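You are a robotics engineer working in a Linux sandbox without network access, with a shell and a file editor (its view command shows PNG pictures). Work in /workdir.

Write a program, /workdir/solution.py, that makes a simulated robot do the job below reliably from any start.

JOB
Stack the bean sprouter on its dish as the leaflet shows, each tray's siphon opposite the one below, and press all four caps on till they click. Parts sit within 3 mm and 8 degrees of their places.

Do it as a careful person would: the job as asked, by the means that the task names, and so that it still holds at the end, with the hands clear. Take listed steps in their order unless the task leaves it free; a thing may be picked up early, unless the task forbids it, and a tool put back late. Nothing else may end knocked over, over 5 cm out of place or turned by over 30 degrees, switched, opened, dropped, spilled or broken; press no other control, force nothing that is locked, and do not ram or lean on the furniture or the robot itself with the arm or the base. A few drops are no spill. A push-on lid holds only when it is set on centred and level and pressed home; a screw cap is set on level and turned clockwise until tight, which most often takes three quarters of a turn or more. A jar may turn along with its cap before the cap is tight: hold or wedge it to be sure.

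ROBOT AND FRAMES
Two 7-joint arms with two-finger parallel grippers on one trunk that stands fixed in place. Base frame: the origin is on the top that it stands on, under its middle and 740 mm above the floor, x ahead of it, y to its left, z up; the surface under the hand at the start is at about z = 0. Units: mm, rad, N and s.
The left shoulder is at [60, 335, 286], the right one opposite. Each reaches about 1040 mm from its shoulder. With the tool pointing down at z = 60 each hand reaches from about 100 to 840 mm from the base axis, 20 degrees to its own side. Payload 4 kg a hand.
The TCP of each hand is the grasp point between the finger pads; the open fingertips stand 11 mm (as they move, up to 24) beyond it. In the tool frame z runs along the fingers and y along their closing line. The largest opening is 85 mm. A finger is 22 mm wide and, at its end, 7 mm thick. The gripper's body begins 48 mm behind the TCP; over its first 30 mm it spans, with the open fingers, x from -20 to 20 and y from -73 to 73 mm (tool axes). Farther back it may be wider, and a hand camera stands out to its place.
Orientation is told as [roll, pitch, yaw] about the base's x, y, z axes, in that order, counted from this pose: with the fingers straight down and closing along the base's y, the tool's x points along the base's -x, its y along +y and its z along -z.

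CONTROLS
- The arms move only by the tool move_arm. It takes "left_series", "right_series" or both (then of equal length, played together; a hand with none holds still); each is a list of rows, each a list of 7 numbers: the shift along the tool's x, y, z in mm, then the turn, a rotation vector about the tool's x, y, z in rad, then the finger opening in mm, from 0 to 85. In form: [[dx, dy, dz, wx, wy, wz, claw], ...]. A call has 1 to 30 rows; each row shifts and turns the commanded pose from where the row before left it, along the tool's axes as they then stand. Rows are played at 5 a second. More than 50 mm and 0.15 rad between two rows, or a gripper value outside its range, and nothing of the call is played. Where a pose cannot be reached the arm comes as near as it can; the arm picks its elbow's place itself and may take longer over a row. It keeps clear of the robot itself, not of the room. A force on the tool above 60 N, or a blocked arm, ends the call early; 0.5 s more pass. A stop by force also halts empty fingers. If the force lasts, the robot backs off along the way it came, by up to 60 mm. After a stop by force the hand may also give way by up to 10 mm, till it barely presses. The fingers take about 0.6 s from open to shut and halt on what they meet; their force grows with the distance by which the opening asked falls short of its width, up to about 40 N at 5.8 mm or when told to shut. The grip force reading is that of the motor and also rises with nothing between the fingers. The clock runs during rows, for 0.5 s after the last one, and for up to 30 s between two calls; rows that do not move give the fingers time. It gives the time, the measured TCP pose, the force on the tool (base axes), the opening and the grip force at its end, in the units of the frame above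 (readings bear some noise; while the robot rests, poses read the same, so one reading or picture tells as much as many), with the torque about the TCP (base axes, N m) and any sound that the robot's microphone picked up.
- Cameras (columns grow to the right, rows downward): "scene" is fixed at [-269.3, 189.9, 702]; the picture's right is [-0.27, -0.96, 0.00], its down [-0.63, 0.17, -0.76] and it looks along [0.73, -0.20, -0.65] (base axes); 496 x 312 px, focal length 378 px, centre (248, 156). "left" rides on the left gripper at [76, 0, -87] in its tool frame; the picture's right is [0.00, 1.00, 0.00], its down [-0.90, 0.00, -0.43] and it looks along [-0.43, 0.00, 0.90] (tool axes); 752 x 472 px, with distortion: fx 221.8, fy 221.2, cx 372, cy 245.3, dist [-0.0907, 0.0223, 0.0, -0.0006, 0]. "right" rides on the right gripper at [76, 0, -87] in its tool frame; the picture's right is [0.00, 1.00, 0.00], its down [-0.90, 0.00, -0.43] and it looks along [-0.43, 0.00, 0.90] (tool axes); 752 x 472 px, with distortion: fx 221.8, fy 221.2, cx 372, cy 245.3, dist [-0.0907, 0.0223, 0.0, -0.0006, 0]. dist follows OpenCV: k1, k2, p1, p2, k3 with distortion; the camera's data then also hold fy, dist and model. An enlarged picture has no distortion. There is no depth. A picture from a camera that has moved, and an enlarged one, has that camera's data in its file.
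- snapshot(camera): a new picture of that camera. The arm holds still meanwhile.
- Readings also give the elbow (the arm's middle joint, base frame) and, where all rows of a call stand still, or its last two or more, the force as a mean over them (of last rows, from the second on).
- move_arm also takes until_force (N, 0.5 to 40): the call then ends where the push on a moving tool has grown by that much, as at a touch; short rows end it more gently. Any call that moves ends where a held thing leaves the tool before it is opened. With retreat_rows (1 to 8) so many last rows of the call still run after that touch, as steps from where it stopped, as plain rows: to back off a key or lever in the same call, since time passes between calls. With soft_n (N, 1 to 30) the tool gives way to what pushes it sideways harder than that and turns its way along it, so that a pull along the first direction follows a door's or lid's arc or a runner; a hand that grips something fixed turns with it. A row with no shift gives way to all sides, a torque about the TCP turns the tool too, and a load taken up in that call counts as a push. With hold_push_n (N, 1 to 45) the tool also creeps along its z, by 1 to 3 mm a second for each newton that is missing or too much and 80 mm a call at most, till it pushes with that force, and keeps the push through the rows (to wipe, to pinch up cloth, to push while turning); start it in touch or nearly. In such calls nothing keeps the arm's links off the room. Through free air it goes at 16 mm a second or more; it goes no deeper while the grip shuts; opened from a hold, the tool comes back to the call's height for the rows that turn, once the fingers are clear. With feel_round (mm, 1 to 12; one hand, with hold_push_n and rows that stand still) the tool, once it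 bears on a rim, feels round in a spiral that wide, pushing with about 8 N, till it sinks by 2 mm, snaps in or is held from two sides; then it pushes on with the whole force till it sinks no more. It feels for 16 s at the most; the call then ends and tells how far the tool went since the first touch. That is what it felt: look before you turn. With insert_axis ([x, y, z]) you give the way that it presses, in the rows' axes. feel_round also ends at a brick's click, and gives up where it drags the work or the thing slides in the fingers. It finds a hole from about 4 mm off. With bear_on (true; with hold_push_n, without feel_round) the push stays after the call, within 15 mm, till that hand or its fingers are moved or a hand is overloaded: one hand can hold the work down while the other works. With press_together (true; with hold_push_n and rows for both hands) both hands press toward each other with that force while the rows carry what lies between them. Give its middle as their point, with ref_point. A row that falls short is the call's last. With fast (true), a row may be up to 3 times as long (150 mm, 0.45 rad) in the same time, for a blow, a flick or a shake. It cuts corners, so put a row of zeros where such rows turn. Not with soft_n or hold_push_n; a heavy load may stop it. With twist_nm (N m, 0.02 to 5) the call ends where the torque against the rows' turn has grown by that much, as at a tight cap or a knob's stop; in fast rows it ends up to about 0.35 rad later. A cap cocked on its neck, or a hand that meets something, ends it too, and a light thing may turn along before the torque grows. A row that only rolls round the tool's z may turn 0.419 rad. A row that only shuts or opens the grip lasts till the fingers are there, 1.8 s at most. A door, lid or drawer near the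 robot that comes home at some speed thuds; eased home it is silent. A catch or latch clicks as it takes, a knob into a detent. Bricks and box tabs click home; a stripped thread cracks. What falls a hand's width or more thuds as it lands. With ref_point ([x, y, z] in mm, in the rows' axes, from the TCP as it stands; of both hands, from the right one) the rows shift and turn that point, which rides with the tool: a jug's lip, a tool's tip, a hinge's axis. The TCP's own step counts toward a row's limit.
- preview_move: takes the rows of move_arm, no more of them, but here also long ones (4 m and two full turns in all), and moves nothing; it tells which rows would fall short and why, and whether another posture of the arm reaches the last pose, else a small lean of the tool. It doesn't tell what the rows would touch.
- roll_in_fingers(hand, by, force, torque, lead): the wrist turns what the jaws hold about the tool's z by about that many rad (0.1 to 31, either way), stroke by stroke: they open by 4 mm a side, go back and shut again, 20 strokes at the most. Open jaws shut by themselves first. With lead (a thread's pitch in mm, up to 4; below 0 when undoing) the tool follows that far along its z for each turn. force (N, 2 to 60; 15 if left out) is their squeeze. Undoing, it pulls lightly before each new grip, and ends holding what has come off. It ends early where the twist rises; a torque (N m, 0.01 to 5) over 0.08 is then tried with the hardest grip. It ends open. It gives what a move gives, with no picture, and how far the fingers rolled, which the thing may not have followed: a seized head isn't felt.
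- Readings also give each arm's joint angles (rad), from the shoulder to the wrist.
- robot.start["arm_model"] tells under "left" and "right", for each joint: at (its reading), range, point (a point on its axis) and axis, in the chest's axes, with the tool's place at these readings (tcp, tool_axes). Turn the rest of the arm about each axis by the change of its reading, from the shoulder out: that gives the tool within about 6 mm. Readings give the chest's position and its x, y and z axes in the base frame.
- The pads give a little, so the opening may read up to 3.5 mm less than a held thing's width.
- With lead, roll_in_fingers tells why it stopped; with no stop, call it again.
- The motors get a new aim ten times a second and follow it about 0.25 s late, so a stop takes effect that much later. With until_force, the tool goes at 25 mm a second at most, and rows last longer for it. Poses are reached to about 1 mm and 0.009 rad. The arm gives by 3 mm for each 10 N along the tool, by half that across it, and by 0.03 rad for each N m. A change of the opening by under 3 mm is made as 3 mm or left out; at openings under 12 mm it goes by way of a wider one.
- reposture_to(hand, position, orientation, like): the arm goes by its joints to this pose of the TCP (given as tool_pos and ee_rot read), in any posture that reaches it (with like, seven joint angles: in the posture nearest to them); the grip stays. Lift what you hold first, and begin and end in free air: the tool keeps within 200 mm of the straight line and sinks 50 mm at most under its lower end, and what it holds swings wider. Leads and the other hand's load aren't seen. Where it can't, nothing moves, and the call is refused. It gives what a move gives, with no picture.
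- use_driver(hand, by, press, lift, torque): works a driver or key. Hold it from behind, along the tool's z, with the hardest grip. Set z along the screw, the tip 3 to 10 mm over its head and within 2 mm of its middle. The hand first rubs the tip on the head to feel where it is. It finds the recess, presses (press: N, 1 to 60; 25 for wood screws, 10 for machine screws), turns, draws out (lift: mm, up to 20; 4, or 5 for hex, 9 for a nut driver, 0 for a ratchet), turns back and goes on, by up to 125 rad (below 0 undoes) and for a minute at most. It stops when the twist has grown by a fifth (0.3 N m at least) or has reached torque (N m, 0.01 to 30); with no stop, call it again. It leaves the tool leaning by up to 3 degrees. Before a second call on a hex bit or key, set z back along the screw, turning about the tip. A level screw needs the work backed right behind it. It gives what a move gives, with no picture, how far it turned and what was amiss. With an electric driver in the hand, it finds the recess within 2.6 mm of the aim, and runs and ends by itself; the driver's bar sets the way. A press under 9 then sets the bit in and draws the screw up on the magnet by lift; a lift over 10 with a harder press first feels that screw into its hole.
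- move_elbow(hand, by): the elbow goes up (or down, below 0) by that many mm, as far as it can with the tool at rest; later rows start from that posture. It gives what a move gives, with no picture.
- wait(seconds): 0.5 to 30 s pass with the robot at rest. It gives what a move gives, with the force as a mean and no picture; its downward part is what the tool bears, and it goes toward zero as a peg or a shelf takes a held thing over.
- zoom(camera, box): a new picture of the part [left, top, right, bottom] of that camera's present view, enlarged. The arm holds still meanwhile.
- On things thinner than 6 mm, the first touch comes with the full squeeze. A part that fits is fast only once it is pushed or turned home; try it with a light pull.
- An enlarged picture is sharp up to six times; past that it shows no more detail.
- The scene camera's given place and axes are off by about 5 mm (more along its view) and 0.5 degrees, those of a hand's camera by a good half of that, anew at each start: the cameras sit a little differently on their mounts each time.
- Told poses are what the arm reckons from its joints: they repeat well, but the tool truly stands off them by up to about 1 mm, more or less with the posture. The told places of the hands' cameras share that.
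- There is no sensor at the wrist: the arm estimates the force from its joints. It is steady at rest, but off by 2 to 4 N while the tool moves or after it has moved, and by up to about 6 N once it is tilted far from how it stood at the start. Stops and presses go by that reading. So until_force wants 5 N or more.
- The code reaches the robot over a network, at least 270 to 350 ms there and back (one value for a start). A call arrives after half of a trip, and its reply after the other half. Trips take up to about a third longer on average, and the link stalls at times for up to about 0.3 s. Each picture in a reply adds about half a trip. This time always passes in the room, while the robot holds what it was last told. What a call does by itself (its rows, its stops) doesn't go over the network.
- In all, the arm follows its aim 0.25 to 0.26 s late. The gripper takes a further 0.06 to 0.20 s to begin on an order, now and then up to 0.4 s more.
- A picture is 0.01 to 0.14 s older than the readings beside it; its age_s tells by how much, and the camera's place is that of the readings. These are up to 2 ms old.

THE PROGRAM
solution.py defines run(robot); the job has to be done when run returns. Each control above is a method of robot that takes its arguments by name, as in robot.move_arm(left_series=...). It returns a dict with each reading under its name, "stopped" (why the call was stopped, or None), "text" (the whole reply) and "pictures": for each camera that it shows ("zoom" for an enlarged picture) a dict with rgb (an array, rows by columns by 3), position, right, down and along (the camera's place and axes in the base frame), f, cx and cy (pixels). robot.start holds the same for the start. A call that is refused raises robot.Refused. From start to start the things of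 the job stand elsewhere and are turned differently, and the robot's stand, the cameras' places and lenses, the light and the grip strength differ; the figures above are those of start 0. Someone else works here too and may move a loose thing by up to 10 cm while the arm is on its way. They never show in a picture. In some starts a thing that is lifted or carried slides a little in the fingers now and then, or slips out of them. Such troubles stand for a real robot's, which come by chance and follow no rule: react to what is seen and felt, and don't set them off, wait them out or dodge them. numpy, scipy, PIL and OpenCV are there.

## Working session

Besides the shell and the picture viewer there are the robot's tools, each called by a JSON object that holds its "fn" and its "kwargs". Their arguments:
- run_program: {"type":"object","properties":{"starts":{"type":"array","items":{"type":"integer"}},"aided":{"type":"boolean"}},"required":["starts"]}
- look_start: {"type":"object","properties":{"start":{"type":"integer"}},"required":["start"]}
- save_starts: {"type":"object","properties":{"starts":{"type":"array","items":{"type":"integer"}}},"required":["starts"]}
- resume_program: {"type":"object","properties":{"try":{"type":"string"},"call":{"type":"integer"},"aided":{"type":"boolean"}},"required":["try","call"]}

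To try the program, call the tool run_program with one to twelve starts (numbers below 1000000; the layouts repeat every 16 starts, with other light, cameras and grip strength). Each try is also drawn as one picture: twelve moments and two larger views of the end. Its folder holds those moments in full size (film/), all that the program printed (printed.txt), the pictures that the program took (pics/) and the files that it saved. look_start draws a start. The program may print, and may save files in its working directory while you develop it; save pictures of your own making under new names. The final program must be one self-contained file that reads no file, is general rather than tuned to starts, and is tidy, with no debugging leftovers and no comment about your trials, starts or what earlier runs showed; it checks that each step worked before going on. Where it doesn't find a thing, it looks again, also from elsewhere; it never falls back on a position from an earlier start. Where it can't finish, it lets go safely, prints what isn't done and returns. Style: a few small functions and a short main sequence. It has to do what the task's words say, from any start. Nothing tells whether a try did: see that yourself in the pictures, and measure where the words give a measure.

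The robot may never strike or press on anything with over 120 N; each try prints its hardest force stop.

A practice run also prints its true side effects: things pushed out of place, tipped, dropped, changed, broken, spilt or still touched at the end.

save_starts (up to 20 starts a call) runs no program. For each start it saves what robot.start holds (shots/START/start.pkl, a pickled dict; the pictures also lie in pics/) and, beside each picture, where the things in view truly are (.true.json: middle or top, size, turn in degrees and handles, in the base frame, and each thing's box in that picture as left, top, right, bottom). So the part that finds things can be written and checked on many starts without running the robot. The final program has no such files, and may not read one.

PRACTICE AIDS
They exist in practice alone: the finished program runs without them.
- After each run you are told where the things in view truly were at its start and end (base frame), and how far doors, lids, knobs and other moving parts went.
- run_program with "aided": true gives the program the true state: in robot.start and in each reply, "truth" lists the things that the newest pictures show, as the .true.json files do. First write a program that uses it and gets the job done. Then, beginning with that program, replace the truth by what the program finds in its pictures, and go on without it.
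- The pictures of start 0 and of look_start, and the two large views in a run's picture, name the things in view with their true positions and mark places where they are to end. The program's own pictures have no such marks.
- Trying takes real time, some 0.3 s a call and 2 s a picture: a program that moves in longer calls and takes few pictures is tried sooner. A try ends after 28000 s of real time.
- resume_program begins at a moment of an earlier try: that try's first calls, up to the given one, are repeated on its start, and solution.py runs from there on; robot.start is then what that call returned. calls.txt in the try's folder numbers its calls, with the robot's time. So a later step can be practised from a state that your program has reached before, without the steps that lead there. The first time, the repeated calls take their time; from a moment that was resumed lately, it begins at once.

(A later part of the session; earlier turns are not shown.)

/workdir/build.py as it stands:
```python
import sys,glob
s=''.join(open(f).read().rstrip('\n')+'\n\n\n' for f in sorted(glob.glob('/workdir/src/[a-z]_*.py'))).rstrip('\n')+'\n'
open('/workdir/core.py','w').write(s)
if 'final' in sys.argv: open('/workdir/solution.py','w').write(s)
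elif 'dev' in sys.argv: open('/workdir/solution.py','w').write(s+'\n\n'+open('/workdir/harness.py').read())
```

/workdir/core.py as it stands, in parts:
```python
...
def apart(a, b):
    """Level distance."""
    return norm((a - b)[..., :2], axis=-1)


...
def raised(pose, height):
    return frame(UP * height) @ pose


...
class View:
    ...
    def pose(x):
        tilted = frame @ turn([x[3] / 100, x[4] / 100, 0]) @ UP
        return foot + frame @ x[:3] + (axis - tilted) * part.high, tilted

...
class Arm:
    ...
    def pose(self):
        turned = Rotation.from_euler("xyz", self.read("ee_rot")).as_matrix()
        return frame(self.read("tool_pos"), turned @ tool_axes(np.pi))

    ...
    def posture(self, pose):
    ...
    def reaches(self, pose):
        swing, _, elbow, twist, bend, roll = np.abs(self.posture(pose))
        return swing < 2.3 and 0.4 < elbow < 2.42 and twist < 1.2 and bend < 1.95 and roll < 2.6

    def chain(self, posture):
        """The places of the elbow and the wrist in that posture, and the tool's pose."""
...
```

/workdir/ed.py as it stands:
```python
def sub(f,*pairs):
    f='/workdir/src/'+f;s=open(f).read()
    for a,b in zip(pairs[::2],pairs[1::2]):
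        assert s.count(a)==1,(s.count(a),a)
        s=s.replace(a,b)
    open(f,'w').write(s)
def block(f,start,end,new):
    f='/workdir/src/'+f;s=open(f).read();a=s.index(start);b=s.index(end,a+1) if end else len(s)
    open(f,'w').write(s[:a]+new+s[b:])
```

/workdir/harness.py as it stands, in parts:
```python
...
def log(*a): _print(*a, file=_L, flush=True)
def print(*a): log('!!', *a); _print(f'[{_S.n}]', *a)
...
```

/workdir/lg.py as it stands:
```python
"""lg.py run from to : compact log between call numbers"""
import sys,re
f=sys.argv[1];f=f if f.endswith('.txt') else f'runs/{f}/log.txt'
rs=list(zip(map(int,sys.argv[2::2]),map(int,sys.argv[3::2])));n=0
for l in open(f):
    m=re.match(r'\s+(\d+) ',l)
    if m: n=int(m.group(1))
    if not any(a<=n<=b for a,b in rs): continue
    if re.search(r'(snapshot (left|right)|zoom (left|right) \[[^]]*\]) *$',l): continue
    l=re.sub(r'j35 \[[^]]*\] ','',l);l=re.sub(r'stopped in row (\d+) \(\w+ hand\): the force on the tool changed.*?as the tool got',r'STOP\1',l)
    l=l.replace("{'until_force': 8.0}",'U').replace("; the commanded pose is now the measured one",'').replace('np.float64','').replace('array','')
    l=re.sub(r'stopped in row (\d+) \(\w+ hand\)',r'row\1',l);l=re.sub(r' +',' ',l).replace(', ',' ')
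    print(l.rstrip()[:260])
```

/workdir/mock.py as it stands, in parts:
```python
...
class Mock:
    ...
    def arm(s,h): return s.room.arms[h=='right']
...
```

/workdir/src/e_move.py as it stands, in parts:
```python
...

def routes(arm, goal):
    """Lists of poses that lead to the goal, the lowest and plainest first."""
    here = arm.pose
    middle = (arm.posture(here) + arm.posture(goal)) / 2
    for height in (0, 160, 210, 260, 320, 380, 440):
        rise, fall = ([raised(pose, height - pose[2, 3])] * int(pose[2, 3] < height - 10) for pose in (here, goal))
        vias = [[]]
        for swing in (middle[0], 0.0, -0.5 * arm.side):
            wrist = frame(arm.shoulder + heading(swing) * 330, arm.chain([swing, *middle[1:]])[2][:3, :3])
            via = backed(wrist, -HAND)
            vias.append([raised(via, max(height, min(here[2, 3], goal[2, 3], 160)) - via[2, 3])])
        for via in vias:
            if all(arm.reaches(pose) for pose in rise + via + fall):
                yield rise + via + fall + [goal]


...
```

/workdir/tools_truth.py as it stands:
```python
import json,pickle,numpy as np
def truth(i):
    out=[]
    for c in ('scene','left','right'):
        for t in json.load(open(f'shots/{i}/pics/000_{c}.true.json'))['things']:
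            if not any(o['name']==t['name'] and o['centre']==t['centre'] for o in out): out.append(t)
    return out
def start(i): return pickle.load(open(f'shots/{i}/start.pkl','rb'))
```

```bash
cd /workdir; cat > /tmp/e.py <<'E'
from ed import *
sub('e_move.py','''def routes(arm, goal):''','''def lifted(arm, pose, height):
    """The pose raised to that height; by the shoulder alone where the wrist could not follow."""
    rise = height - pose[2, 3]
    if arm.reaches(raised(pose, rise)):
        return raised(pose, rise)
    return arm.chain(arm.posture(pose) - [0, rise / apart(pose[:3, 3], arm.shoulder), 0, 0, 0, 0])[2]


def routes(arm, goal):''',
'''        rise, fall = ([raised(pose, height - pose[2, 3])] * int(pose[2, 3] < height - 10) for pose in (here, goal))
''','''        rise, fall = ([lifted(arm, pose, height)] if pose[2, 3] < height - 10 else [] for pose in (here, goal))
''')
E
PYTHONPATH=. python3 /tmp/e.py; python3 build.py dev; cat m1.txt | tail -2; (timeout 550 python3 mock.py 1 2 3 -t > m1.txt 2>&1 &) ; timeout 550 python3 mock.py 10 12 14 -t > m2.txt 2>&1; sleep 5; cat m1.txt m2.txt
```

```text
layout 6 8 [185. -89.] [si r 0 107,72] [ve l 12 286,358] sim 485 cpu 14
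layout 7 8 [451. -50.] [bl r 24 862,-212] [si r 55 955,67] sim 408 cpu 14
layout 1 8 [480.  45.] [gr r 12 726,-83] [si r 12 318,63 0>1] [ye l 12 760,225] [si l 55 880,78 0>1] Trouble: no hand can get at the siphon cap.
FAIL  [(array([ 874., -149.,   21.]), array([ 0.,  0., -1.]))]
sim 394 cpu 31
layout 10 8 [449.   3.] [si l 28 285,-68 0>1] [si l 28 755,-58 0>1] Trouble: no hand can get at the siphon cap.
FAIL  [(array([887., 194.,   9.]), array([-0.38, -0.93,  0.  ]))]
sim 338 cpu 17
layout 12 8 [483. -96.] [gr r 49 973,-62] [si r 12 545,147 0>0] [si r 28 348,33 0>1] [ye l 12 709,-49] [si r 12 124,77 0>1] Trouble: no hand can get at the siphon cap.
FAIL  [(array([1007.,  153.,    9.]), array([0.75, 0.66, 0.  ]))]
sim 438 cpu 27
layout 14 8 [448.  83.] Trouble: no hand can get at the siphon cap.
FAIL  [(array([88.,  3.,  9.]), array([-0.29, -0.96,  0.  ])), (array([863., 144.,  21.]), array([ 0.,  0., -1.])), (array([869., -98.,   9.]), array([-0.95, -0.3 ,  0.  ]))]
sim 107 cpu 2
```

```bash
cd /workdir; cat m1.txt; pgrep -fa mock.py; python3 build.py dev; grep -n "def lifted" solution.py
```

```text
layout 1 8 [480.  45.] [gr r 12 726,-83] [si r 12 318,63 0>1] [ye l 12 760,225] [si l 55 880,78 0>1] Trouble: no hand can get at the siphon cap.
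FAIL  [(array([ 874., -149.,   21.]), array([ 0.,  0., -1.]))]
sim 394 cpu 31
layout 2 8 [497.  67.] [si r 35 449,-148 -1>0] [si r 28 447,-132 0>1] [si l 28 402,-161 0>1] Trouble: no hand can get at the siphon cap.
FAIL  [(array([774.,  42.,  21.]), array([ 0.,  0., -1.]))]
sim 377 cpu 34
layout 3 8 [202. 146.] [si l 35 310,35 -1>0] [si l 28 348,0 0>1] [si l 28 233,-228 0>1] [si l 12 240,529 0>0] [si l 28 381,132 0>1] [li r 12 252,356] [ve l 28 326,520 0>1] sim 664 cpu 39
681:def lifted(arm, pose, height):
```

{"fn": "run_program", "kwargs": {"starts": [12,27,17,18,19,21], "aided": true}}

```text
start 12: the program ran to its end; ended at 842 s after 381 calls; force stops 0; side effects: none; picture: runs/018_start12/film.png
truly, at the start (base frame, mm): drip dish middle [484.0, -98.0, 18.0], turned 3.0 degrees; sprouting tray middle [977.0, -59.0, 23.0], turned 85.0 degrees; sprouting tray middle [712.0, -52.0, 23.0], turned 95.0 degrees; sprouting tray middle [257.0, 140.0, 23.0], turned -25.0 degrees; sprouter lid middle [251.0, -44.0, 19.0], turned 4.0 degrees; siphon cap middle [1000.0, 156.0, 11.0], turned 12.0 degrees; siphon cap middle [547.0, 147.0, 11.0], turned -11.0 degrees; siphon cap middle [121.0, 79.0, 11.0], turned 99.0 degrees; vent cap middle [186.0, -162.0, 9.0], turned -122.0 degrees; leaflet middle [573.0, 310.0, 133.0], turned 6.0 degrees
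truly, at the end (base frame, mm): drip dish middle [484.0, -97.0, 18.0], turned 4.0 degrees; sprouting tray middle [485.0, -97.0, 52.0], turned 105.0 degrees; sprouting tray middle [484.0, -98.0, 90.0], turned -75.0 degrees; sprouting tray middle [485.0, -99.0, 128.0], turned 105.0 degrees; sprouter lid middle [487.0, -100.0, 162.0], turned 35.0 degrees; vent cap middle [487.0, -100.0, 180.0], turned -92.0 degrees
[41] Trouble: the green tray is not to be seen where it was.
[113] Trouble: the siphon cap sits badly in the fingers.
[194] Trouble: the right hand cannot seat the yellow tray.
[379] The sprouter is stacked and all four caps have clicked.

start 27: the program ran to its end; ended at 457 s after 242 calls; force stops 0; side effects: none; picture: runs/018_start27/film.png
truly, at the start (base frame, mm): drip dish middle [217.0, 103.0, 18.0], turned 113.0 degrees; sprouting tray middle [254.0, -285.0, 23.0], turned 154.0 degrees; sprouting tray middle [447.0, 37.0, 23.0], turned 18.0 degrees; sprouting tray middle [278.0, 338.0, 23.0], turned -82.0 degrees; sprouter lid middle [406.0, 539.0, 19.0], turned 1.0 degrees; siphon cap middle [527.0, -287.0, 11.0], turned -63.0 degrees; siphon cap middle [266.0, -106.0, 11.0], turned 1.0 degrees; siphon cap middle [496.0, 373.0, 11.0], turned -162.0 degrees; vent cap middle [271.0, 550.0, 9.0], turned 83.0 degrees; leaflet middle [682.0, 125.0, 133.0], turned -90.0 degrees
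truly, at the end (base frame, mm): drip dish middle [217.0, 103.0, 18.0], turned 113.0 degrees; sprouting tray middle [217.0, 104.0, 52.0], turned -165.0 degrees; sprouting tray middle [217.0, 104.0, 90.0], turned 16.0 degrees; sprouting tray middle [217.0, 103.0, 128.0], turned -164.0 degrees; sprouter lid middle [217.0, 102.0, 162.0], turned -119.0 degrees; vent cap middle [217.0, 102.0, 180.0], turned -6.0 degrees
[240] The sprouter is stacked and all four caps have clicked.

start 17: the program ran to its end; ended at 678 s after 311 calls; force stops 0; side effects: none; picture: runs/018_start17/film.png
truly, at the start (base frame, mm): drip dish middle [481.0, 45.0, 18.0], turned 166.0 degrees; sprouting tray middle [725.0, -84.0, 23.0], turned -69.0 degrees; sprouting tray middle [765.0, 224.0, 23.0], turned -87.0 degrees; sprouting tray middle [76.0, 155.0, 23.0], turned -76.0 degrees; sprouter lid middle [238.0, -131.0, 19.0], turned -6.0 degrees; siphon cap middle [873.0, -150.0, 11.0], turned -87.0 degrees; siphon cap middle [886.0, 76.0, 11.0], turned -83.0 degrees; siphon cap middle [320.0, 60.0, 11.0], turned 37.0 degrees; vent cap middle [84.0, -186.0, 9.0], turned 12.0 degrees; leaflet middle [414.0, 301.0, 133.0], turned 0.0 degrees
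truly, at the end (base frame, mm): drip dish middle [481.0, 45.0, 18.0], turned 166.0 degrees; sprouting tray middle [482.0, 46.0, 52.0], turned -28.0 degrees; sprouting tray middle [482.0, 46.0, 90.0], turned 152.0 degrees; sprouting tray middle [482.0, 47.0, 128.0], turned -27.0 degrees; sprouter lid middle [482.0, 48.0, 162.0], turned 39.0 degrees; vent cap middle [482.0, 48.0, 180.0], turned 57.0 degrees
[142] Trouble: the fingers missed the siphon cap.
[310] The sprouter is stacked and all four caps have clicked.

start 18: the program ran to its end; ended at 575 s after 274 calls; force stops 0; side effects: none; picture: runs/018_start18/film.png
truly, at the start (base frame, mm): drip dish middle [497.0, 65.0, 18.0], turned 72.0 degrees; sprouting tray middle [194.0, 88.0, 23.0], turned 89.0 degrees; sprouting tray middle [200.0, -150.0, 23.0], turned 4.0 degrees; sprouting tray middle [729.0, -128.0, 23.0], turned 170.0 degrees; sprouter lid middle [728.0, 186.0, 19.0], turned 148.0 degrees; siphon cap middle [404.0, -160.0, 11.0], turned 4.0 degrees; siphon cap middle [446.0, -148.0, 11.0], turned 80.0 degrees; siphon cap middle [771.0, 45.0, 11.0], turned -65.0 degrees; vent cap middle [854.0, -80.0, 9.0], turned 122.0 degrees; leaflet middle [478.0, -335.0, 133.0], turned -180.0 degrees
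truly, at the end (base frame, mm): drip dish middle [497.0, 65.0, 18.0], turned 72.0 degrees; sprouting tray middle [498.0, 66.0, 52.0], turned 59.0 degrees; sprouting tray middle [499.0, 66.0, 90.0], turned -122.0 degrees; sprouting tray middle [500.0, 65.0, 128.0], turned 56.0 degrees; sprouter lid middle [500.0, 65.0, 162.0], turned 132.0 degrees; vent cap middle [500.0, 65.0, 180.0], turned 149.0 degrees
[272] The sprouter is stacked and all four caps have clicked.

start 19: the program ran to its end; ended at 733 s after 343 calls; force stops 0; side effects: none; picture: runs/018_start19/film.png
truly, at the start (base frame, mm): drip dish middle [204.0, 150.0, 18.0], turned -177.0 degrees; sprouting tray middle [187.0, -48.0, 23.0], turned -64.0 degrees; sprouting tray middle [417.0, -329.0, 23.0], turned -105.0 degrees; sprouting tray middle [500.0, 462.0, 23.0], turned 101.0 degrees; sprouter lid middle [257.0, 359.0, 19.0], turned -94.0 degrees; siphon cap middle [312.0, 40.0, 11.0], turned -92.0 degrees; siphon cap middle [236.0, -226.0, 11.0], turned -141.0 degrees; siphon cap middle [240.0, 539.0, 11.0], turned 171.0 degrees; vent cap middle [320.0, 516.0, 9.0], turned -170.0 degrees; leaflet middle [551.0, 88.0, 133.0], turned -80.0 degrees
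truly, at the end (base frame, mm): drip dish middle [205.0, 150.0, 18.0], turned -177.0 degrees; sprouting tray middle [205.0, 151.0, 52.0], turned -75.0 degrees; sprouting tray middle [205.0, 150.0, 90.0], turned 105.0 degrees; sprouting tray middle [205.0, 150.0, 128.0], turned -74.0 degrees; sprouter lid middle [205.0, 150.0, 162.0], turned -79.0 degrees; vent cap middle [205.0, 150.0, 180.0], turned 100.0 degrees
[47] Trouble: the fingers missed the green tray.
[341] The sprouter is stacked and all four caps have clicked.

start 21: the program ran to its end; ended at 641 s after 321 calls; force stops 0; side effects: none; picture: runs/018_start21/film.png
truly, at the start (base frame, mm): drip dish middle [228.0, 90.0, 18.0], turned -85.0 degrees; sprouting tray middle [141.0, -153.0, 23.0], turned -142.0 degrees; sprouting tray middle [447.0, -198.0, 23.0], turned -90.0 degrees; sprouting tray middle [499.0, 402.0, 23.0], turned -89.0 degrees; sprouter lid middle [207.0, 279.0, 19.0], turned -86.0 degrees; siphon cap middle [217.0, -342.0, 11.0], turned 164.0 degrees; siphon cap middle [352.0, -408.0, 11.0], turned 80.0 degrees; siphon cap middle [438.0, 193.0, 11.0], turned 97.0 degrees; vent cap middle [252.0, 413.0, 9.0], turned 120.0 degrees; leaflet middle [679.0, 25.0, 133.0], turned -89.0 degrees
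truly, at the end (base frame, mm): drip dish middle [228.0, 90.0, 18.0], turned -85.0 degrees; sprouting tray middle [228.0, 90.0, 52.0], turned -85.0 degrees; sprouting tray middle [228.0, 90.0, 90.0], turned 95.0 degrees; sprouting tray middle [228.0, 92.0, 128.0], turned -83.0 degrees; sprouter lid middle [228.0, 93.0, 162.0], turned -86.0 degrees; siphon cap middle [233.0, 47.0, 127.0], turned 171.0 degrees; vent cap middle [228.0, 93.0, 180.0], turned 118.0 degrees
[213] Trouble: the lid slipped out of the fingers.
[235] Trouble: the lid slipped out of the fingers.
[252] Trouble: the fingers missed the lid.
[319] The sprouter is stacked and all four caps have clicked.
```

```bash
cd /workdir; python3 lg.py 018_start12 245 381 | cut -c1-210
```

```text
 fit yellow tray from [484.76 -99.09 67.2 ] to [484.94 -98.61 67.46] axis [0. 0.] share 0.87
 find_siphon (([ 496.42 -142.57 91.46]) (-75.4) (45.44))
 fit siphon cap from [ 496.81 -143.13 127.6 ] to [ 496.95 -142.03 127.97] axis [ 0. -0.11] share 0.82
> lower right [ 496.07 -143.58 108.73]
 248 t574 move r [495.7 -143.8 130.5] [ 0. 0. -1.57] F [-1.5 -0.8 0.2] g 17.6 35.8 U cap [495 -142 110] y0 t0
 249 t578 move r [496.4 -143.7 110.7] [ 0. 0. -1.57] F [-2.5 -1.0 0.6] g 17.6 36.4 U STOP14 tray [484 -98 90] y-75 t0 | cap [496 -142 90] y0 t0
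 short by 2.0
 250 t579 move r [496.4 -143.7 110.7] [ 0. 0. -1.57] F [-2.3 -0.8 -0.3] g 30.4 0.1
 251 t580 move r [495.7 -142.5 133.4] [ 0. 0. -1.57] F [-1.0 -2.1 0.4] g 30.4 0.0
 252 t582 move r [495.7 -142.5 133.0] [ 0. 0. -1.57] F [-1.1 -2.1 0.4] g 0.0 29.3
 253 t585 move r [496.5 -142.4 124.3] [ 0. 0. -1.57] F [-2.2 -1.1 1.3] g 0.0 25.8 U STOP7
 254 t586 move r [496.3 -142.4 124.2] [ 0.01 0. -1.57] F [-2.0 -1.1 5.8] g 0.0 25.7
 255 t587 move r [496.5 -142.3 124.1] [ 0.01 0. -1.57] F [-3.3 -1.7 11.4] g 0.0 25.9 cap [496 -141 90] y0 t0
 256 t588 move r [496.6 -142.3 123.9] [ 0.01 0. -1.57] F [-4.9 -2.6 17.0] g 0.0 26.0 cap [496 -141 90] y0 t1
 257 t590 move r [496.4 -142.3 123.1] [ 0.01 0. -1.57] F [-4.4 -2.2 21.2] g 0.0 26.4 snap cap [496 -141 89] y0 t1
 258 t591 move r [496.2 -142.1 127.4] [ 0. 0. -1.57] F [-2.7 -0.1 0.6] g 0.0 29.0 cap [496 -141 89] y0 t0
 259 t594 move r [495.8 -142.4 176.7] [ 0. 0. -1.57] F [-0.8 -1.2 0.4] g 0.0 28.7
 260 t595 move r [495.0 -142.8 211.3] [-0. 0. -1.56] F [-2.1 -1.6 0.1] g 85.1 0.0
> approach blue tray[260.21 139.92 0. ]
 261 t598 repo r [260.0 140.0 131.3] [ 0. 0. -0.79] F [-2.2 -0.6 0.4] g 85.1 0.1
 fit blue tray from [260.21 139.92 0. ] to [258.68 138.63 0.21] axis [-0.27 0.45] share 1.00
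 find_siphon (([299.28 119.25 24.56]) (-25.5) (45.0))
> take right blue tray[258.68 138.63 0. ] [258.68 138.63 46.3 ]
 264 t602 move r [258.5 139.1 101.0] [ 0. 0. -0.79] F [-1.2 -1.0 -0.5] g 38.3 0.1
 265 t605 move r [258.5 138.5 46.3] [-0. -0. -0.79] F [-1.5 -2.4 -0.1] g 38.3 0.1 U
 266 t607 move r [258.5 138.4 46.4] [ 0. 0. -0.79] F [-1.6 -1.2 0.3] g 20.0 35.5 tray [256 140 23] y-25 t0
 267 t609 move r [258.7 138.1 117.3] [-0. 0. -0.79] F [-1.8 -1.0 -0.2] g 20.0 35.5 tray [257 139 93] y-25 t0
> stack_on right
> line_up right
 268 t621 repo r [348.0 3.0 252.2] [-0. -0. 1.49] F [-1.5 -1.6 -0.4] g 20.0 35.4 tray [347 2 228] y105 t0
 fit yellow tray from [484.94 -98.61 67.2 ] to [485.39 -99.83 67.87] axis [-0. -0.] share 0.88
 271 t624 repo r [485.8 -101.3 201.4] [-0. -0. 1.49] F [-0.7 -1.5 -0.8] g 20.0 34.8 tray [485 -102 177] y105 t0
 272 zoom right [197 103 551 401] tray [485 -101 178] y105 t0
 fit blue tray from [ 485.61 -101.23 155. ] to [ 485.37 -102.94 155.49] axis [-0.24 -0.13] share 0.67
 find_siphon None
> lower right [485.81 -99.06 151.21]
 273 t627 move r [485.7 -99.6 173.7] [0. 0. 1.49] F [-1.8 -1.1 -0.6] g 20.0 35.7 U tray [485 -100 150] y105 t0
 274 t631 move r [485.5 -98.7 151.5] [-0. -0. 1.49] F [-1.6 -1.6 1.6] g 20.0 35.9 U STOP14 tray [485 -99 128] y105 t0
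 short by 0.3
 275 t632 move r [485.5 -98.7 151.4] [-0. -0. 1.49] F [-1.3 -0.7 0.5] g 32.0 0.0
 276 t634 move r [485.8 -98.5 201.8] [-0. -0. 1.49] F [-1.1 -1.3 -0.5] g 32.0 0.2
 277 t635 move r [485.7 -98.8 236.9] [0. 0. 1.49] F [-2.0 -2.1 0.2] g 85.1 0.0
 fit blue tray from [ 485.07 -100.34 105.59] to [ 486.19 -100.59 105.23] axis [-0.3 -0.13] share 1.00
 find_siphon (([474.34 -57.2  129.26]) (105.3) (44.98))
> approach siphon cap[1005.57 152.9 0. ]
 280 t646 repo r [450.1 -319.9 640.1] [-0. 0.78 3.13] F [-0.7 -2.0 1.0] g 85.1 0.0
 281 t649 repo l [792.8 242.8 440.5] [0. 0.87 3.04] F [3.2 -5.2 2.5] g 85.1 0.1
 282 t652 repo l [925.8 167.7 77.8] [0. 0.96 2.96] F [3.3 -3.5 1.8] g 85.1 0.1
 fit siphon cap from [1000.61 156.36 0. ] to [1000.08 156.27 -0. ] axis [-0. 0.] share 0.97
 find_cap (([1000.08 156.27 -0. ]) ([0. 0. 1.]))
> take left siphon cap[1000.08 156.27 -0. ] [988.56 158.4 29.45]
 285 t657 move l [944.0 167.0 61.1] [0. 0.96 2.96] F [4.5 -5.1 1.6] g 36.0 0.0
 286 t661 move l [988.0 158.4 29.1] [0. 0.96 2.96] F [2.9 -4.9 1.8] g 36.0 0.1 U
 287 t662 move l [987.9 158.5 30.2] [0. 0.96 2.96] F [2.5 -4.4 1.8] g 18.0 36.2 cap [1000 155 11] y0 t0
 288 t665 move l [987.7 158.8 101.3] [0. 0.96 2.96] F [3.7 -4.4 0.9] g 18.0 35.4 cap [1000 156 82] y0 t0
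> set_down left
 289 t670 repo l [855.8 131.4 84.4] [-0. 0.96 2.9 ] F [2.9 -4.7 2.6] g 18.0 35.1 cap [868 128 65] y0 t0
 290 t672 repo l [665.7 135.9 100.5] [-0. 0.96 2.83] F [3.5 -4.2 1.4] g 18.0 36.1 cap [678 132 81] y0 t0
> lower left [666.19 135.72 30.2 ]
 291 t675 move l [666.0 135.8 52.5] [-0. 0.96 2.83] F [3.5 -3.7 1.7] g 18.0 35.5 U cap [678 131 33] y0 t0
 292 t679 move l [667.2 134.9 30.0] [-0. 0.97 2.83] F [1.3 -3.3 6.6] g 18.0 35.6 U cap [679 131 11] y0 t0
 short by -0.2
 293 t681 move l [667.1 135.0 29.9] [-0. 0.97 2.83] F [2.8 -3.7 2.0] g 30.1 0.0
 294 t683 move l [628.7 147.3 58.9] [-0. 0.97 2.83] F [3.4 -4.5 2.8] g 30.1 0.0
 295 t685 move l [601.7 155.6 79.7] [-0.01 0.97 2.83] F [3.5 -3.9 2.4] g 85.1 0.1
> approach siphon cap[678. 132. 0.]
 296 t688 repo l [476.0 102.6 79.6] [0.02 0.49 2.68] F [1.7 -3.1 1.6] g 85.1 0.1
 297 t691 repo l [605.3 96.9 74.6] [0.01 0.24 2.77] F [0.9 -2.5 0.7] g 85.1 0.1
 298 t694 repo l [678.3 132.3 115.6] [ 0. -0. 2.88] F [0.3 -2.2 -1.1] g 85.1 0.0
 fit siphon cap from [678. 132. 0.] to [679.46 130.98 -0. ] axis [ 0. -0.] share 1.00
 find_cap (([679.46 130.98 -0. ]) ([0. 0. 1.]))
> take left siphon cap[679.46 130.98 -0. ] [679.46 130.98 30.8 ]
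 301 t698 move l [679.5 130.4 85.8] [ 0. -0. 2.88] F [0.2 -2.1 0.7] g 36.4 0.0
 302 t701 move l [679.1 131.2 31.0] [ 0. -0. 2.88] F [1.1 -2.0 0.1] g 36.4 0.0 U
 303 t703 move l [679.2 131.3 31.4] [ 0. -0. 2.88] F [1.1 -1.8 0.5] g 18.0 36.1
 304 t705 move l [679.5 131.0 102.3] [ 0. -0. 2.88] F [-0.3 -2.3 -0.3] g 18.0 35.4 cap [679 131 82] y0 t0
> press_on left
> line_up left
 305 t707 repo l [680.1 130.8 160.7] [ 0. -0. 2.88] F [0.3 -1.8 0.8] g 18.0 35.8 cap [680 130 140] y0 t0
 306 t710 repo l [531.6 119.0 174.1] [0. 0. 2.69] F [0.8 -2.1 0.1] g 18.0 35.6 cap [531 119 154] y0 t0
 307 t712 repo l [344.2 162.9 159.8] [-0. -0. 2.49] F [1.2 -1.6 -0.4] g 18.0 36.3 cap [344 163 139] y0 t0
 308 t714 repo l [428.9 55.1 182.9] [ 0. -0. 2.29] F [0.9 -1.5 0.2] g 18.0 36.2 cap [428 55 162] y0 t0
 309 t716 repo l [474.3 -56.7 197.2] [0. 0. 2.1] F [1.6 -2.7 1.1] g 18.0 35.9 cap [474 -57 176] y0 t0
 311 zoom left [245 16 534 310] cap [474 -57 177] y0 t0
 fit blue tray from [ 486.19 -100.59 105.3 ] to [485.51 -98.56 105.28] axis [-0. 0.] share 0.86
 find_siphon None
 fit siphon cap from [474.32 -57.22 165.8 ] to [474.23 -55.61 165.27] axis [-0.11 0.2 ] share 0.64
> lower left [473.91 -56.32 147.93]
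 313 t720 move l [473.9 -56.6 169.3] [0. 0. 2.1] F [0.5 -1.8 0.3] g 18.0 35.9 U cap [474 -57 149] y0 t0
 314 t723 move l [473.5 -56.2 159.1] [0. 0. 2.1] F [0.4 -2.3 0.2] g 18.0 35.8 U STOP9 cap [473 -56 138] y0 t0
 short by 11.2
> lower left [474.8 -56.2 147.93]
 315 t724 move l [475.2 -55.9 170.5] [-0. -0.01 2.09] F [0.7 -1.2 -0.3] g 18.0 35.3 U cap [475 -56 150] y0 t0
 316 t727 move l [474.9 -56.6 159.9] [-0. -0.01 2.09] F [1.5 -1.3 0.6] g 18.0 35.6 U STOP9 cap [474 -56 139] y0 t1
 short by 12.0
> lower left [472.54 -55.32 147.93]
 317 t728 move l [472.8 -55.1 170.5] [-0. 0. 2.09] F [1.7 -2.3 -0.9] g 18.0 35.7 U cap [472 -55 150] y0 t0
 318 t732 move l [473.1 -55.4 148.5] [0. 0. 2.09] F [1.3 -1.9 0.1] g 18.0 36.0 U STOP14 cap [473 -55 128] y0 t0
 short by 0.6
 319 t734 move l [473.0 -55.4 148.5] [0. 0. 2.09] F [1.1 -1.9 -0.4] g 30.1 0.1
 320 t735 move l [472.3 -54.4 171.6] [-0. 0. 2.09] F [1.4 -1.9 -0.7] g 30.1 0.0
 321 t737 move l [472.3 -54.1 171.3] [-0. -0.01 2.09] F [2.0 -1.7 0.8] g 0.0 28.9
 322 t739 move l [473.2 -54.3 162.1] [-0. -0. 2.09] F [0.2 -1.5 6.7] g 0.0 25.3 U cap [473 -56 128] y0 t0
 323 t740 move l [473.3 -54.1 162.0] [-0. 0. 2.09] F [0.0 -1.8 11.1] g 0.0 25.8
 324 t741 move l [473.4 -53.9 161.9] [0. 0.01 2.09] F [-0.7 -0.6 16.1] g 0.0 25.6
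 325 t743 move l [473.3 -53.9 161.5] [0. 0.01 2.09] F [-2.6 0.7 21.1] g 0.0 26.4 snap cap [473 -56 127] y0 t1
 326 t744 move l [472.9 -53.7 161.1] [ 0.01 -0. 2.09] F [0.6 -2.3 1.0] g 0.0 25.8 cap [473 -56 127] y0 t0
 327 t746 move l [473.1 -53.2 211.1] [ 0.01 -0. 2.09] F [0.9 -1.6 -0.2] g 0.0 29.0
 328 t748 move l [473.9 -52.3 246.3] [0. 0. 2.09] F [1.0 -1.7 0.1] g 85.1 0.0
> approach lid[254.19 -46.67 0. ]
 329 t750 repo l [373.2 -14.9 179.0] [ 0. -0. 2.03] F [0.4 -1.0 -0.2] g 85.1 0.1
 330 t752 repo l [259.2 67.5 123.0] [0. 0. 1.96] F [0.7 -1.6 -0.1] g 85.1 0.2
 331 t754 repo l [253.7 -46.8 123.1] [ 0. -0. 1.83] F [1.0 -1.4 -0.4] g 85.1 0.0
 fit lid from [254.19 -46.67 0. ] to [251.72 -43.24 0.16] axis [ 0.07 -0.2 ] share 1.00
> take left lid[251.72 -43.24 0. ] [251.72 -43.24 38.3 ]
 334 t757 move l [251.3 -43.6 93.1] [ 0. -0. 1.83] F [0.5 -2.2 1.1] g 46.4 0.1
 335 t761 move l [251.4 -43.4 38.6] [ 0. -0. 1.83] F [0.2 -1.7 -0.7] g 46.4 0.0 U
 336 t762 move l [251.4 -43.4 38.8] [ 0. -0. 1.83] F [0.5 -1.6 -0.3] g 27.5 35.6 lid [251 -43 19] y0 t0
 337 t765 move l [251.7 -43.2 109.3] [ 0. -0. 1.83] F [-0.7 -1.0 -1.5] g 27.5 35.8 lid [251 -44 90] y0 t0
> stack_on left
> line_up left
 338 t768 repo l [315.2 -93.4 290.4] [0. 0. 2.1] F [0.2 -2.5 -1.0] g 27.5 36.0 lid [315 -93 268] y0 t0
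 339 snapshot left lid [315 -94 267] y0 t0
 fit blue tray from [485.51 -98.56 105.3 ] to [486.68 -97.71 104.29] axis [0. 0.] share 0.93
 341 t771 repo l [486.4 -99.0 231.7] [0.01 0. 2.36] F [0.6 -1.4 -0.1] g 27.5 36.2 lid [486 -99 209] y0 t0
 342 zoom left [194 103 547 401] lid [486 -100 209] y0 t0
 fit lid from [486.49 -98.91 192.9 ] to [485.87 -99.08 190.5 ] axis [0.47 0.08] share 0.82
> lower left [486.49 -98.61 184.6 ]
 343 t774 move l [486.4 -98.6 206.3] [-0. 0. 2.36] F [1.3 -1.9 -0.7] g 27.5 36.2 U lid [486 -99 183] y0 t0
 344 t777 move l [486.7 -99.0 185.0] [0. 0. 2.36] F [0.1 -0.8 6.5] g 27.5 35.8 U lid [487 -99 162] y0 t0
 short by 0.4
 345 t779 move l [486.7 -99.0 185.0] [0. 0. 2.36] F [1.2 -2.1 0.4] g 40.9 0.1 lid [486 -99 162] y0 t0
 346 t781 move l [486.7 -98.4 235.3] [0. 0. 2.36] F [0.3 -2.8 0.5] g 40.9 0.0
 347 t782 move l [486.6 -98.4 270.3] [0. 0. 2.36] F [0.9 -2.6 1.1] g 85.1 0.1
 fit lid from [486.4 -98.96 143.8 ] to [487.01 -99.05 143.23] axis [0.33 0.05] share 0.98
> approach vent cap[ 187.9 -163.64 0. ]
 350 t786 repo l [359.0 -63.2 217.7] [-0. 0.01 2.23] F [1.0 -3.0 -0.3] g 85.1 0.0
 351 t789 repo l [223.5 43.3 160.0] [-0. 0.01 2.1 ] F [1.2 -1.0 0.8] g 85.1 0.0
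 352 t792 repo l [187.7 -164.3 159.8] [ 0. -0. 1.84] F [0.8 -1.7 0.5] g 85.1 0.1
 353 t793 repo l [188.2 -164.2 113.8] [0. 0. 1.84] F [1.2 -2.2 0.1] g 85.1 0.1
 fit vent cap from [ 187.9 -163.64 0. ] to [ 186.51 -161.73 0. ] axis [-0. 0.] share 0.93
 find_cap (([ 186.51 -161.73 0. ]) ([0. 0. 1.]))
> take left vent cap[ 186.51 -161.73 0. ] [ 186.51 -161.73 28.8 ]
 356 t796 move l [186.4 -161.2 83.3] [ 0. -0. 1.83] F [0.2 -2.2 1.0] g 50.4 0.0
 357 t799 move l [186.5 -161.9 28.8] [ 0. -0. 1.83] F [0.3 -2.1 0.7] g 50.4 0.0 U
 358 t801 move l [186.5 -162.1 28.9] [0. 0. 1.83] F [0.3 -2.1 1.0] g 31.7 36.3
 359 t803 move l [186.5 -161.6 99.3] [0. 0. 1.83] F [0.6 -1.2 0.0] g 31.7 35.5 cap [186 -162 79] y0 t0
> press_on left
> line_up left
 360 t805 repo l [186.4 -161.5 210.3] [0. 0. 1.83] F [0.7 -2.6 -0.2] g 31.7 35.9 cap [186 -162 190] y0 t0
 361 t808 repo l [222.9 43.3 209.7] [ 0.01 -0. 2.09] F [1.2 -2.0 0.9] g 31.7 35.5 cap [223 43 190] y0 t0
 362 t810 repo l [355.1 -57.1 242.3] [ 0.01 -0. 2.22] F [0.4 -1.1 -0.4] g 31.7 35.7 cap [355 -57 222] y0 t0
 363 t813 repo l [487.5 -99.4 249.9] [0. 0. 2.35] F [0.0 -1.0 0.9] g 31.7 35.8 cap [487 -100 230] y0 t0
 fit lid from [487.01 -99.05 143.4 ] to [487.09 -98.86 143.43] axis [0. 0.] share 0.72
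 fit vent cap from [487.34 -99.05 221. ] to [488. -99.45 222.34] axis [-0.04 -0.04] share 0.67
> lower left [486.61 -98.79 198.96]
 367 t816 move l [486.7 -98.8 221.1] [0. 0. 2.35] F [0.5 -2.4 -0.2] g 31.7 35.5 U cap [487 -99 201] y0 t0
 368 t820 move l [486.9 -99.6 201.7] [0. 0. 2.35] F [-0.4 -1.8 1.8] g 31.7 35.6 U STOP14 lid [487 -100 162] y0 t0 | cap [487 -100 181] y0 t0
 short by 2.7
 369 t822 move l [486.9 -99.6 201.6] [0. 0. 2.35] F [-0.2 -1.9 0.9] g 44.5 0.1
 370 t823 move l [486.7 -99.4 223.3] [0. 0. 2.35] F [0.9 -1.0 0.9] g 44.5 0.0
 371 t825 move l [486.7 -99.4 222.8] [0. 0. 2.35] F [0.9 -1.0 1.1] g 0.0 28.7
 372 t827 move l [487.4 -99.2 214.2] [0. 0. 2.35] F [-0.1 0.4 6.9] g 0.0 25.8 U
 373 t828 move l [487.4 -99.0 214.1] [0. 0.01 2.35] F [0.1 0.0 10.3] g 0.0 26.1 cap [496 -142 89] y0 t0
 374 t830 move l [487.4 -99.0 214.0] [0. 0.01 2.35] F [-0.7 0.9 14.0] g 0.0 25.5
 375 t831 move l [487.4 -99.0 213.8] [0. 0.01 2.35] F [-1.4 1.9 17.8] g 0.0 26.0
 376 t832 move l [487.1 -99.0 212.9] [0. 0.01 2.35] F [-2.3 1.8 20.9] g 0.0 25.8 snap cap [487 -100 180] y0 t0
 377 t834 move l [487.5 -99.7 213.3] [0. 0. 2.35] F [0.9 -0.7 1.3] g 0.0 28.8
 378 t836 move l [487.6 -99.7 262.3] [0. 0. 2.35] F [0.0 -1.6 0.6] g 0.0 29.3
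 379 t837 move l [487.6 -99.5 296.2] [0. 0. 2.35] F [0.3 -1.8 0.7] g 84.8 0.1
!! The sprouter is stacked and all four caps have clicked.
> free_hands
 380 t840 repo l [545.4 118.9 498.6] [-0.01 0.4 2.74] F [1.7 -3.2 1.7] g 84.8 0.1
 381 t842 repo l [450.2 320.7 639.7] [ 0. 0.79 -3.14] F [3.8 -2.9 0.7] g 84.8 0.0
```

```bash
cd /workdir; cat > t16.py <<'E'
import re,glob,sys,numpy as np
from collections import defaultdict
np.set_printoptions(precision=2,suppress=True,linewidth=200)
R=defaultdict(list)
for f in sorted(sum([glob.glob(f'runs/{p}_*/log.txt') for p in sys.argv[1:]],[])):
    known=[];ctx='';hand=None;tcp=None;yaw=0
    for l in open(f):
        if l.startswith('>'): 
            w=l.split()[1]
            if w in('approach','stack_on','press_on','gauge'): ctx=w;k=0
        for m in re.finditer(r'(tray|lid|dish|cap) \[(-?\d+), (-?\d+), (-?\d+)\]',l) if re.match(r'\s+\d+ |^[a-z]',l) else []:
            known.append((m.group(1),np.array([float(x) for x in m.groups()[1:]])))
        m=re.match(r'\s+\d+ t\d+ \w+ (\w) \[([^]]*)\] \[([^]]*)\]',l)
        if m: hand=m.group(1);tcp=np.array(eval(m.group(2)));yaw=float(m.group(3).split()[2])
        m=re.match(r'\s+fit (.*) from \[([^]]*)\] to \[([^]]*)\].*share (.*)',l)
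        if m and 'cap' not in m.group(1) and ctx!='gauge':
            name=m.group(1).split()[-1];p=np.array([float(x) for x in m.group(3).split()]);k+=1
            c=[q for n,q in known if n==name and np.linalg.norm(q[:2]-p[:2])<6 and abs(q[2]-p[2]-{'tray':22.5,'lid':19,'dish':18}[name])<6]
            if not c or float(m.group(4))<.4: continue
            e=p[:2]-c[-1][:2];cs,sn=np.cos(yaw),np.sin(yaw)
            R[ctx,k if ctx!='approach' else 1].append([*e,cs*e[0]+sn*e[1],-sn*e[0]+cs*e[1],hand=='l'])
for k,v in sorted(R.items()):
    v=np.array(v);print(k,len(v),'mean',v[:,:4].mean(0),'sd',v[:,:4].std(0),'max',np.hypot(v[:,0],v[:,1]).max().round(1),'left',v[v[:,4]==1,:2].mean(0),'right',v[v[:,4]==0,:2].mean(0))
E
python3 t16.py 013 016 018; head -30 runs/018_start12/log.txt | cut -c1-200
```

```text
('approach', 1) 14 mean [ 0.11 -0.17 -0.57  0.  ] sd [0.5  1.11 0.63 0.89] max 2.6 left [-0.06  0.1 ] right [ 0.24 -0.38]
('press_on', 1) 89 mean [-0.2   0.04  0.13 -0.05] sd [0.58 0.64 0.61 0.64] max 1.9 left [-0.13 -0.02] right [-0.27  0.12]
('press_on', 3) 10 mean [-0.04 -0.29  0.17  0.19] sd [0.84 0.65 0.74 0.79] max 2.1 left [-0.18 -0.02] right [ 0.16 -0.7 ]
('stack_on', 1) 69 mean [ 0.03 -0.05 -0.14 -0.08] sd [0.83 0.8  0.76 0.86] max 2.3 left [0.   0.01] right [ 0.05 -0.12]
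('stack_on', 2) 91 mean [-0.   -0.04  0.16  0.03] sd [0.68 0.78 0.71 0.73] max 2.5 left [ 0.04 -0.02] right [-0.05 -0.05]
('stack_on', 3) 89 mean [-0.08 -0.13  0.16  0.08] sd [0.64 0.72 0.69 0.66] max 2.3 left [-0.05 -0.16] right [-0.1 -0.1]
('stack_on', 4) 2 mean [-0.13 -0.13  0.19  0.01] sd [0.21 0.16 0.25 0.08] max 0.5 left [0.08 0.03] right [-0.34 -0.3 ]
  1 t1 move l [435.0, 148.5, 400.7] [-0. -0.  0.] j35 [-0.63  0.18] F [1.2, -0.9, 0.7] g 85.1 0.0    
  2 t3 move r [402.3, -224.7, 400.4] [ 0. -0. -0.] j35 [-1.29  0.29] F [-0.8, -1.7, -0.2] g 85.1 0.1    
  3 snapshot left  
  4 snapshot right  
  5 t8 repo r [430.3, -229.8, 399.8] [-0.   -0.   -1.57] j35 [-0.07  0.01] F [-1.3, -0.3, -1.1] g 85.1 0.1    
  6 snapshot right  
  7 t14 repo r [400.3, -269.5, 399.9] [0.   0.   3.14] j35 [ 0.08 -0.  ] F [-1.5, 0.1, -0.5] g 85.1 0.1    
  8 snapshot right  
  9 t19 repo l [430.5, 230.1, 399.8] [ 0.   -0.    1.57] j35 [-0.05  0.01] F [0.3, -2.0, 1.2] g 85.1 0.0    
  10 snapshot left  
  11 t25 repo l [400.3, 270.6, 399.7] [-0.   -0.    3.14] j35 [ 0.09 -0.01] F [1.7, -0.9, 0.3] g 85.1 0.0    
  12 snapshot left  
> survey  
  stock [('dish', [484, -101, 0]), ('green tray', [981, -64, 0]), ('yellow tray', [713, -56, 0]), ('blue tray', [258, 140, 0]), ('lid', [254, -47, 0]), ('vent cap', [189, -165, 0]), ('siphon cap', [55
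> gauge left
  13 t32 repo r [449.8, -319.7, 639.8] [ 0.    0.79 -3.14] j35 [0.01 0.05] F [-0.9, -2.2, -0.5] g 85.1 0.1    
  14 t38 repo l [483.3, -101.4, 125.8] [0.   0.   0.85] j35 [-0.01  0.01] F [1.4, -1.3, 0.7] g 85.1 0.0    
  15 snapshot left  
  16 zoom left [262, 114, 480, 318] 
  17 t43 repo l [483.4, -101.5, 126.0] [0.   0.   1.95] j35 [-0.01  0.01] F [1.1, 0.5, 0.7] g 85.1 0.1    
  18 zoom left [262, 114, 480, 318] 
  19 t50 repo l [483.7, -101.6, 125.9] [ 0.   -0.   -2.44] j35 [ 0.02 -0.02] F [0.7, -1.9, 1.0] g 85.1 0.0    
  20 zoom left [261, 113, 479, 317] 
  21 t53 repo l [440.2, -0.5, 206.1] [ 0.    0.   -2.73] j35 [-0.01  0.01] F [0.7, -1.1, 0.5] g 85.1 0.0    
  22 zoom left [383, 125, 538, 276] 
  23 t60 repo l [387.4, -167.6, 205.7] [ 0.   -0.    1.15] j35 [-0.03  0.02] F [1.2, -0.1, 0.6] g 85.1 0.1    
  24 zoom left [261, 206, 396, 328] 
    fit dish from [ 483.66 -101.4     0.  ] to [484.47 -98.55  -4.  ] axis [-0.23  0.31] share 1.00
    fit dish from [ 483.66 -101.4     0.  ] to [485.29 -97.68  -3.92] axis [-0.26  0.09] share 1.00
    fit dish from [ 483.66 -101.4     0.  ] to [483.9  -96.45  -3.81] axis [ 0.23 -0.08] share 1.00
```

```bash
cd /workdir; python3 lg.py 018_start12 36 47 100 122 183 200 | cut -c1-230
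```

```text
 37 t94 repo r [590.9 -147.0 206.1] [-0.01 -0. -3.04] F [-1.2 -1.0 -0.2] g 85.1 0.1
 fit dish from [485.24 -96.92 0. ] to [484.91 -96.76 0.8 ] axis [ 0.16 -0.09] share 1.00
 fit dish from [485.24 -96.92 0. ] to [482.34 -98.1 0.75] axis [0.31 0.27] share 1.00
 fit dish from [485.24 -96.92 0. ] to [ 484.16 -102.23 0.88] axis [-0.29 0.51] share 1.00
 fit dish from [485.24 -96.92 0. ] to [ 482.63 -101.05 1.02] axis [ 0.27 -0.5 ] share 0.95
 fit dish from [485.24 -96.92 0. ] to [481.14 -97.86 0.47] axis [-1.2 0.35] share 0.82
 fit_mount (5 (([ 2.36 -2.23 0.05 -0.05 0.31 0.17]) (0.12933559979512665)))
> approach green tray[981.33 -64.09 0. ]
 39 t100 repo r [909.0 -85.3 102.2] [-0.01 0.85 -2.86] F [-1.7 -1.6 1.0] g 85.1 0.1 tray [890 -51 23] y85 t0
 fit green tray from [981.33 -64.09 0. ] to [981.33 -64.09 0. ] axis [0. 0.] share 0.00
!! Trouble: the green tray is not to be seen where it was.
> free_hands
> survey
 42 t104 repo r [772.0 -210.1 455.8] [ 0. 0.82 -2.98] F [-0.6 -1.6 0.7] g 85.1 0.1
 43 t106 repo r [449.8 -320.4 640.5] [ 0. 0.79 -3.14] F [-0.3 -2.0 1.1] g 85.1 0.0
 44 t108 repo l [399.8 269.4 399.8] [-0.01 0. -3.14] F [0.8 0.1 1.2] g 85.1 0.1
 46 t111 repo l [449.9 320.8 640.5] [ 0. 0.78 -3.14] F [3.5 -2.0 2.7] g 85.1 0.0
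 47 t113 repo r [399.2 -269.8 400.2] [0. 0. 3.14] F [-1.9 -1.5 0.2] g 85.1 0.0
 100 t247 repo l [577.1 225.6 396.6] [0.01 0.39 3. ] F [2.6 -2.4 1.0] g 85.1 0.1
 101 t249 repo l [549.2 145.4 115.2] [ 0. -0. 2.88] F [1.4 -1.5 1.1] g 85.1 0.1
 fit siphon cap from [549.46 145.86 0. ] to [546.85 146.92 -0. ] axis [ 0. -0.] share 1.00
 find_cap (([546.85 146.92 -0. ]) ([0. 0. 1.]))
> take left siphon cap[546.85 146.92 -0. ] [546.85 146.92 30.8 ]
 104 t252 move l [546.7 146.6 85.7] [ 0. -0. 2.88] F [2.0 -0.8 0.0] g 35.6 0.1
 105 t256 move l [546.6 146.6 31.0] [ 0. -0. 2.88] F [0.3 -0.2 0.7] g 35.6 0.1 U
 106 t257 move l [546.7 146.4 31.3] [0. 0. 2.88] F [0.4 -0.3 1.0] g 17.6 36.1 cap [546 146 11] y0 t0
 107 t260 move l [546.6 146.4 101.6] [0. 0. 2.88] F [1.2 -0.4 0.4] g 16.4 28.7 cap [547 146 130] y0 t0
> press_on left
> line_up left
 108 t262 repo l [339.7 156.3 102.1] [ 0.01 -0. 2.49] F [1.9 0.8 -0.7] g 16.4 28.8 cap [340 156 130] y0 t0
 109 t264 repo l [423.4 52.2 111.5] [ 0. -0.01 2.29] F [1.6 -0.2 0.0] g 16.4 29.1 cap [424 52 140] y0 t0
 110 t267 repo l [472.9 -54.7 121.0] [ 0. -0. 2.09] F [1.0 -1.0 0.4] g 16.4 29.0 cap [473 -55 149] y0 t0
 fit green tray from [484.98 -97.94 29.1 ] to [484.68 -95.71 29.38] axis [ 0. -0.] share 0.89
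 find_siphon (([473.33 -52.29 53.38]) (104.6) (44.88))
 fit siphon cap from [473.27 -54.43 89.7 ] to [473.27 -54.43 89.7 ] axis [ 0.21 -0.01] share 0.00
!! Trouble: the siphon cap sits badly in the fingers.
> free_hands
> set_down left
 114 t272 repo l [431.1 62.1 112.0] [-0. -0. 2.29] F [2.3 -1.7 0.1] g 16.4 28.7 cap [431 62 140] y0 t0
 115 t274 repo l [349.2 171.7 101.6] [0. 0. 2.5] F [1.0 -0.4 0.9] g 16.4 29.0 cap [349 171 130] y0 t1
 116 t277 repo l [413.7 -1.0 101.4] [0. 0. 2.4] F [1.2 -0.9 -0.7] g 16.4 29.0 cap [414 -1 130] y0 t1
> lower left [413.62 -0.39 31.3 ]
 117 t280 move l [413.5 0.2 52.9] [0. 0. 2.4] F [2.0 -0.3 0.9] g 16.4 29.1 U cap [413 0 81] y0 t1
 118 t283 move l [413.8 -0.4 26.4] [0. 0. 2.4] F [0.3 -0.8 1.0] g 16.4 29.5 U cap [413 0 55] y0 t1
 short by -4.9
 119 t285 move l [413.7 -0.3 26.3] [0. 0. 2.4] F [0.2 -0.9 1.0] g 30.1 0.2 cap [413 1 11] y0 t0
 120 t286 move l [413.1 -0.2 76.1] [0. 0. 2.4] F [1.9 0.2 -1.0] g 30.1 0.0
 121 t288 move l [413.1 -0.5 111.3] [0. 0.01 2.4 ] F [1.4 -1.6 0.2] g 85.1 0.0
> survey
 122 t291 repo l [400.1 270.4 400.1] [ 0. -0. -3.14] F [1.2 -1.4 0.5] g 85.1 0.0
 fit yellow tray from [678. -66. 0.] to [679.62 -68.55 0.1 ] axis [0.26 0.01] share 1.00
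 find_siphon (([677.26 -23.6  24.11]) (93.0) (45.01))
> take right yellow tray[679.62 -68.55 0. ] [679.62 -68.55 46.3 ]
 185 t428 move r [679.7 -68.8 101.6] [0. 0. 2.88] F [-2.1 -1.7 -1.0] g 38.3 0.0
 186 t432 move r [679.1 -68.7 46.1] [0. 0. 2.88] F [-1.0 -1.3 1.5] g 38.3 0.0 U
 187 t434 move r [679.3 -68.8 46.8] [0. 0. 2.88] F [-0.7 -1.3 3.2] g 20.0 35.4 tray [678 -68 23] y93 t0
 188 t436 move r [679.8 -68.5 117.8] [0. 0. 2.88] F [-0.9 -2.1 -0.4] g 20.0 36.0 tray [679 -68 94] y93 t0
> stack_on right
> line_up right
 189 t446 repo r [582.8 44.2 214.4] [ 0. -0. -0.06] F [-1.9 -1.1 -2.0] g 19.6 35.6 tray [583 45 190] y-78 t0
 fit green tray from [485.24 -99.69 29.1 ] to [485.77 -98.47 29.62] axis [-0. 0.] share 0.73
 192 t449 repo r [548.7 -25.0 191.2] [ 0. -0. -0.06] F [-0.6 -1.3 -1.2] g 19.6 35.9 tray [549 -24 167] y-78 t0
 193 t451 repo r [485.3 -99.4 164.6] [ 0. -0. -0.06] F [-1.9 -1.9 -0.2] g 19.6 36.1 tray [485 -99 140] y-78 t0
 194 zoom right [196 102 549 401] tray [486 -98 140] y-78 t0
 fit yellow tray from [485.23 -99.71 117.8 ] to [486.61 -99.94 117.98] axis [-0.32 0.19] share 0.70
 find_siphon (([ 495.82 -144.32 142.17]) (-78.3) (45.33))
!! Trouble: the right hand cannot seat the yellow tray.
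> free_hands
> set_down right
 195 t461 repo r [613.3 -231.2 159.9] [-0. 0. -2.96] F [-1.0 -1.6 -1.0] g 19.6 36.2 tray [613 -230 136] y115 t0
 196 t463 repo r [612.8 -231.2 116.9] [-0. 0. -2.97] F [-0.1 -2.0 -1.1] g 19.6 35.9 tray [612 -230 92] y115 t0
> lower right [ 613.11 -231.13 46.63]
 197 t465 move r [613.0 -231.1 68.0] [-0. 0. -2.97] F [-0.8 -2.1 0.1] g 19.6 36.1 U tray [612 -230 44] y115 t0
 198 t469 move r [614.3 -231.1 47.1] [ 0. 0. -2.97] F [-1.0 -1.3 1.2] g 19.6 35.5 U STOP14 tray [613 -230 23] y115 t0
 short by 0.5
 199 t471 move r [613.1 -231.3 46.9] [ 0. 0. -2.97] F [-1.0 -1.8 0.3] g 32.0 0.1
 200 t473 move r [612.6 -231.8 97.2] [ 0. 0. -2.97] F [-1.2 -2.1 0.7] g 32.0 0.1
```

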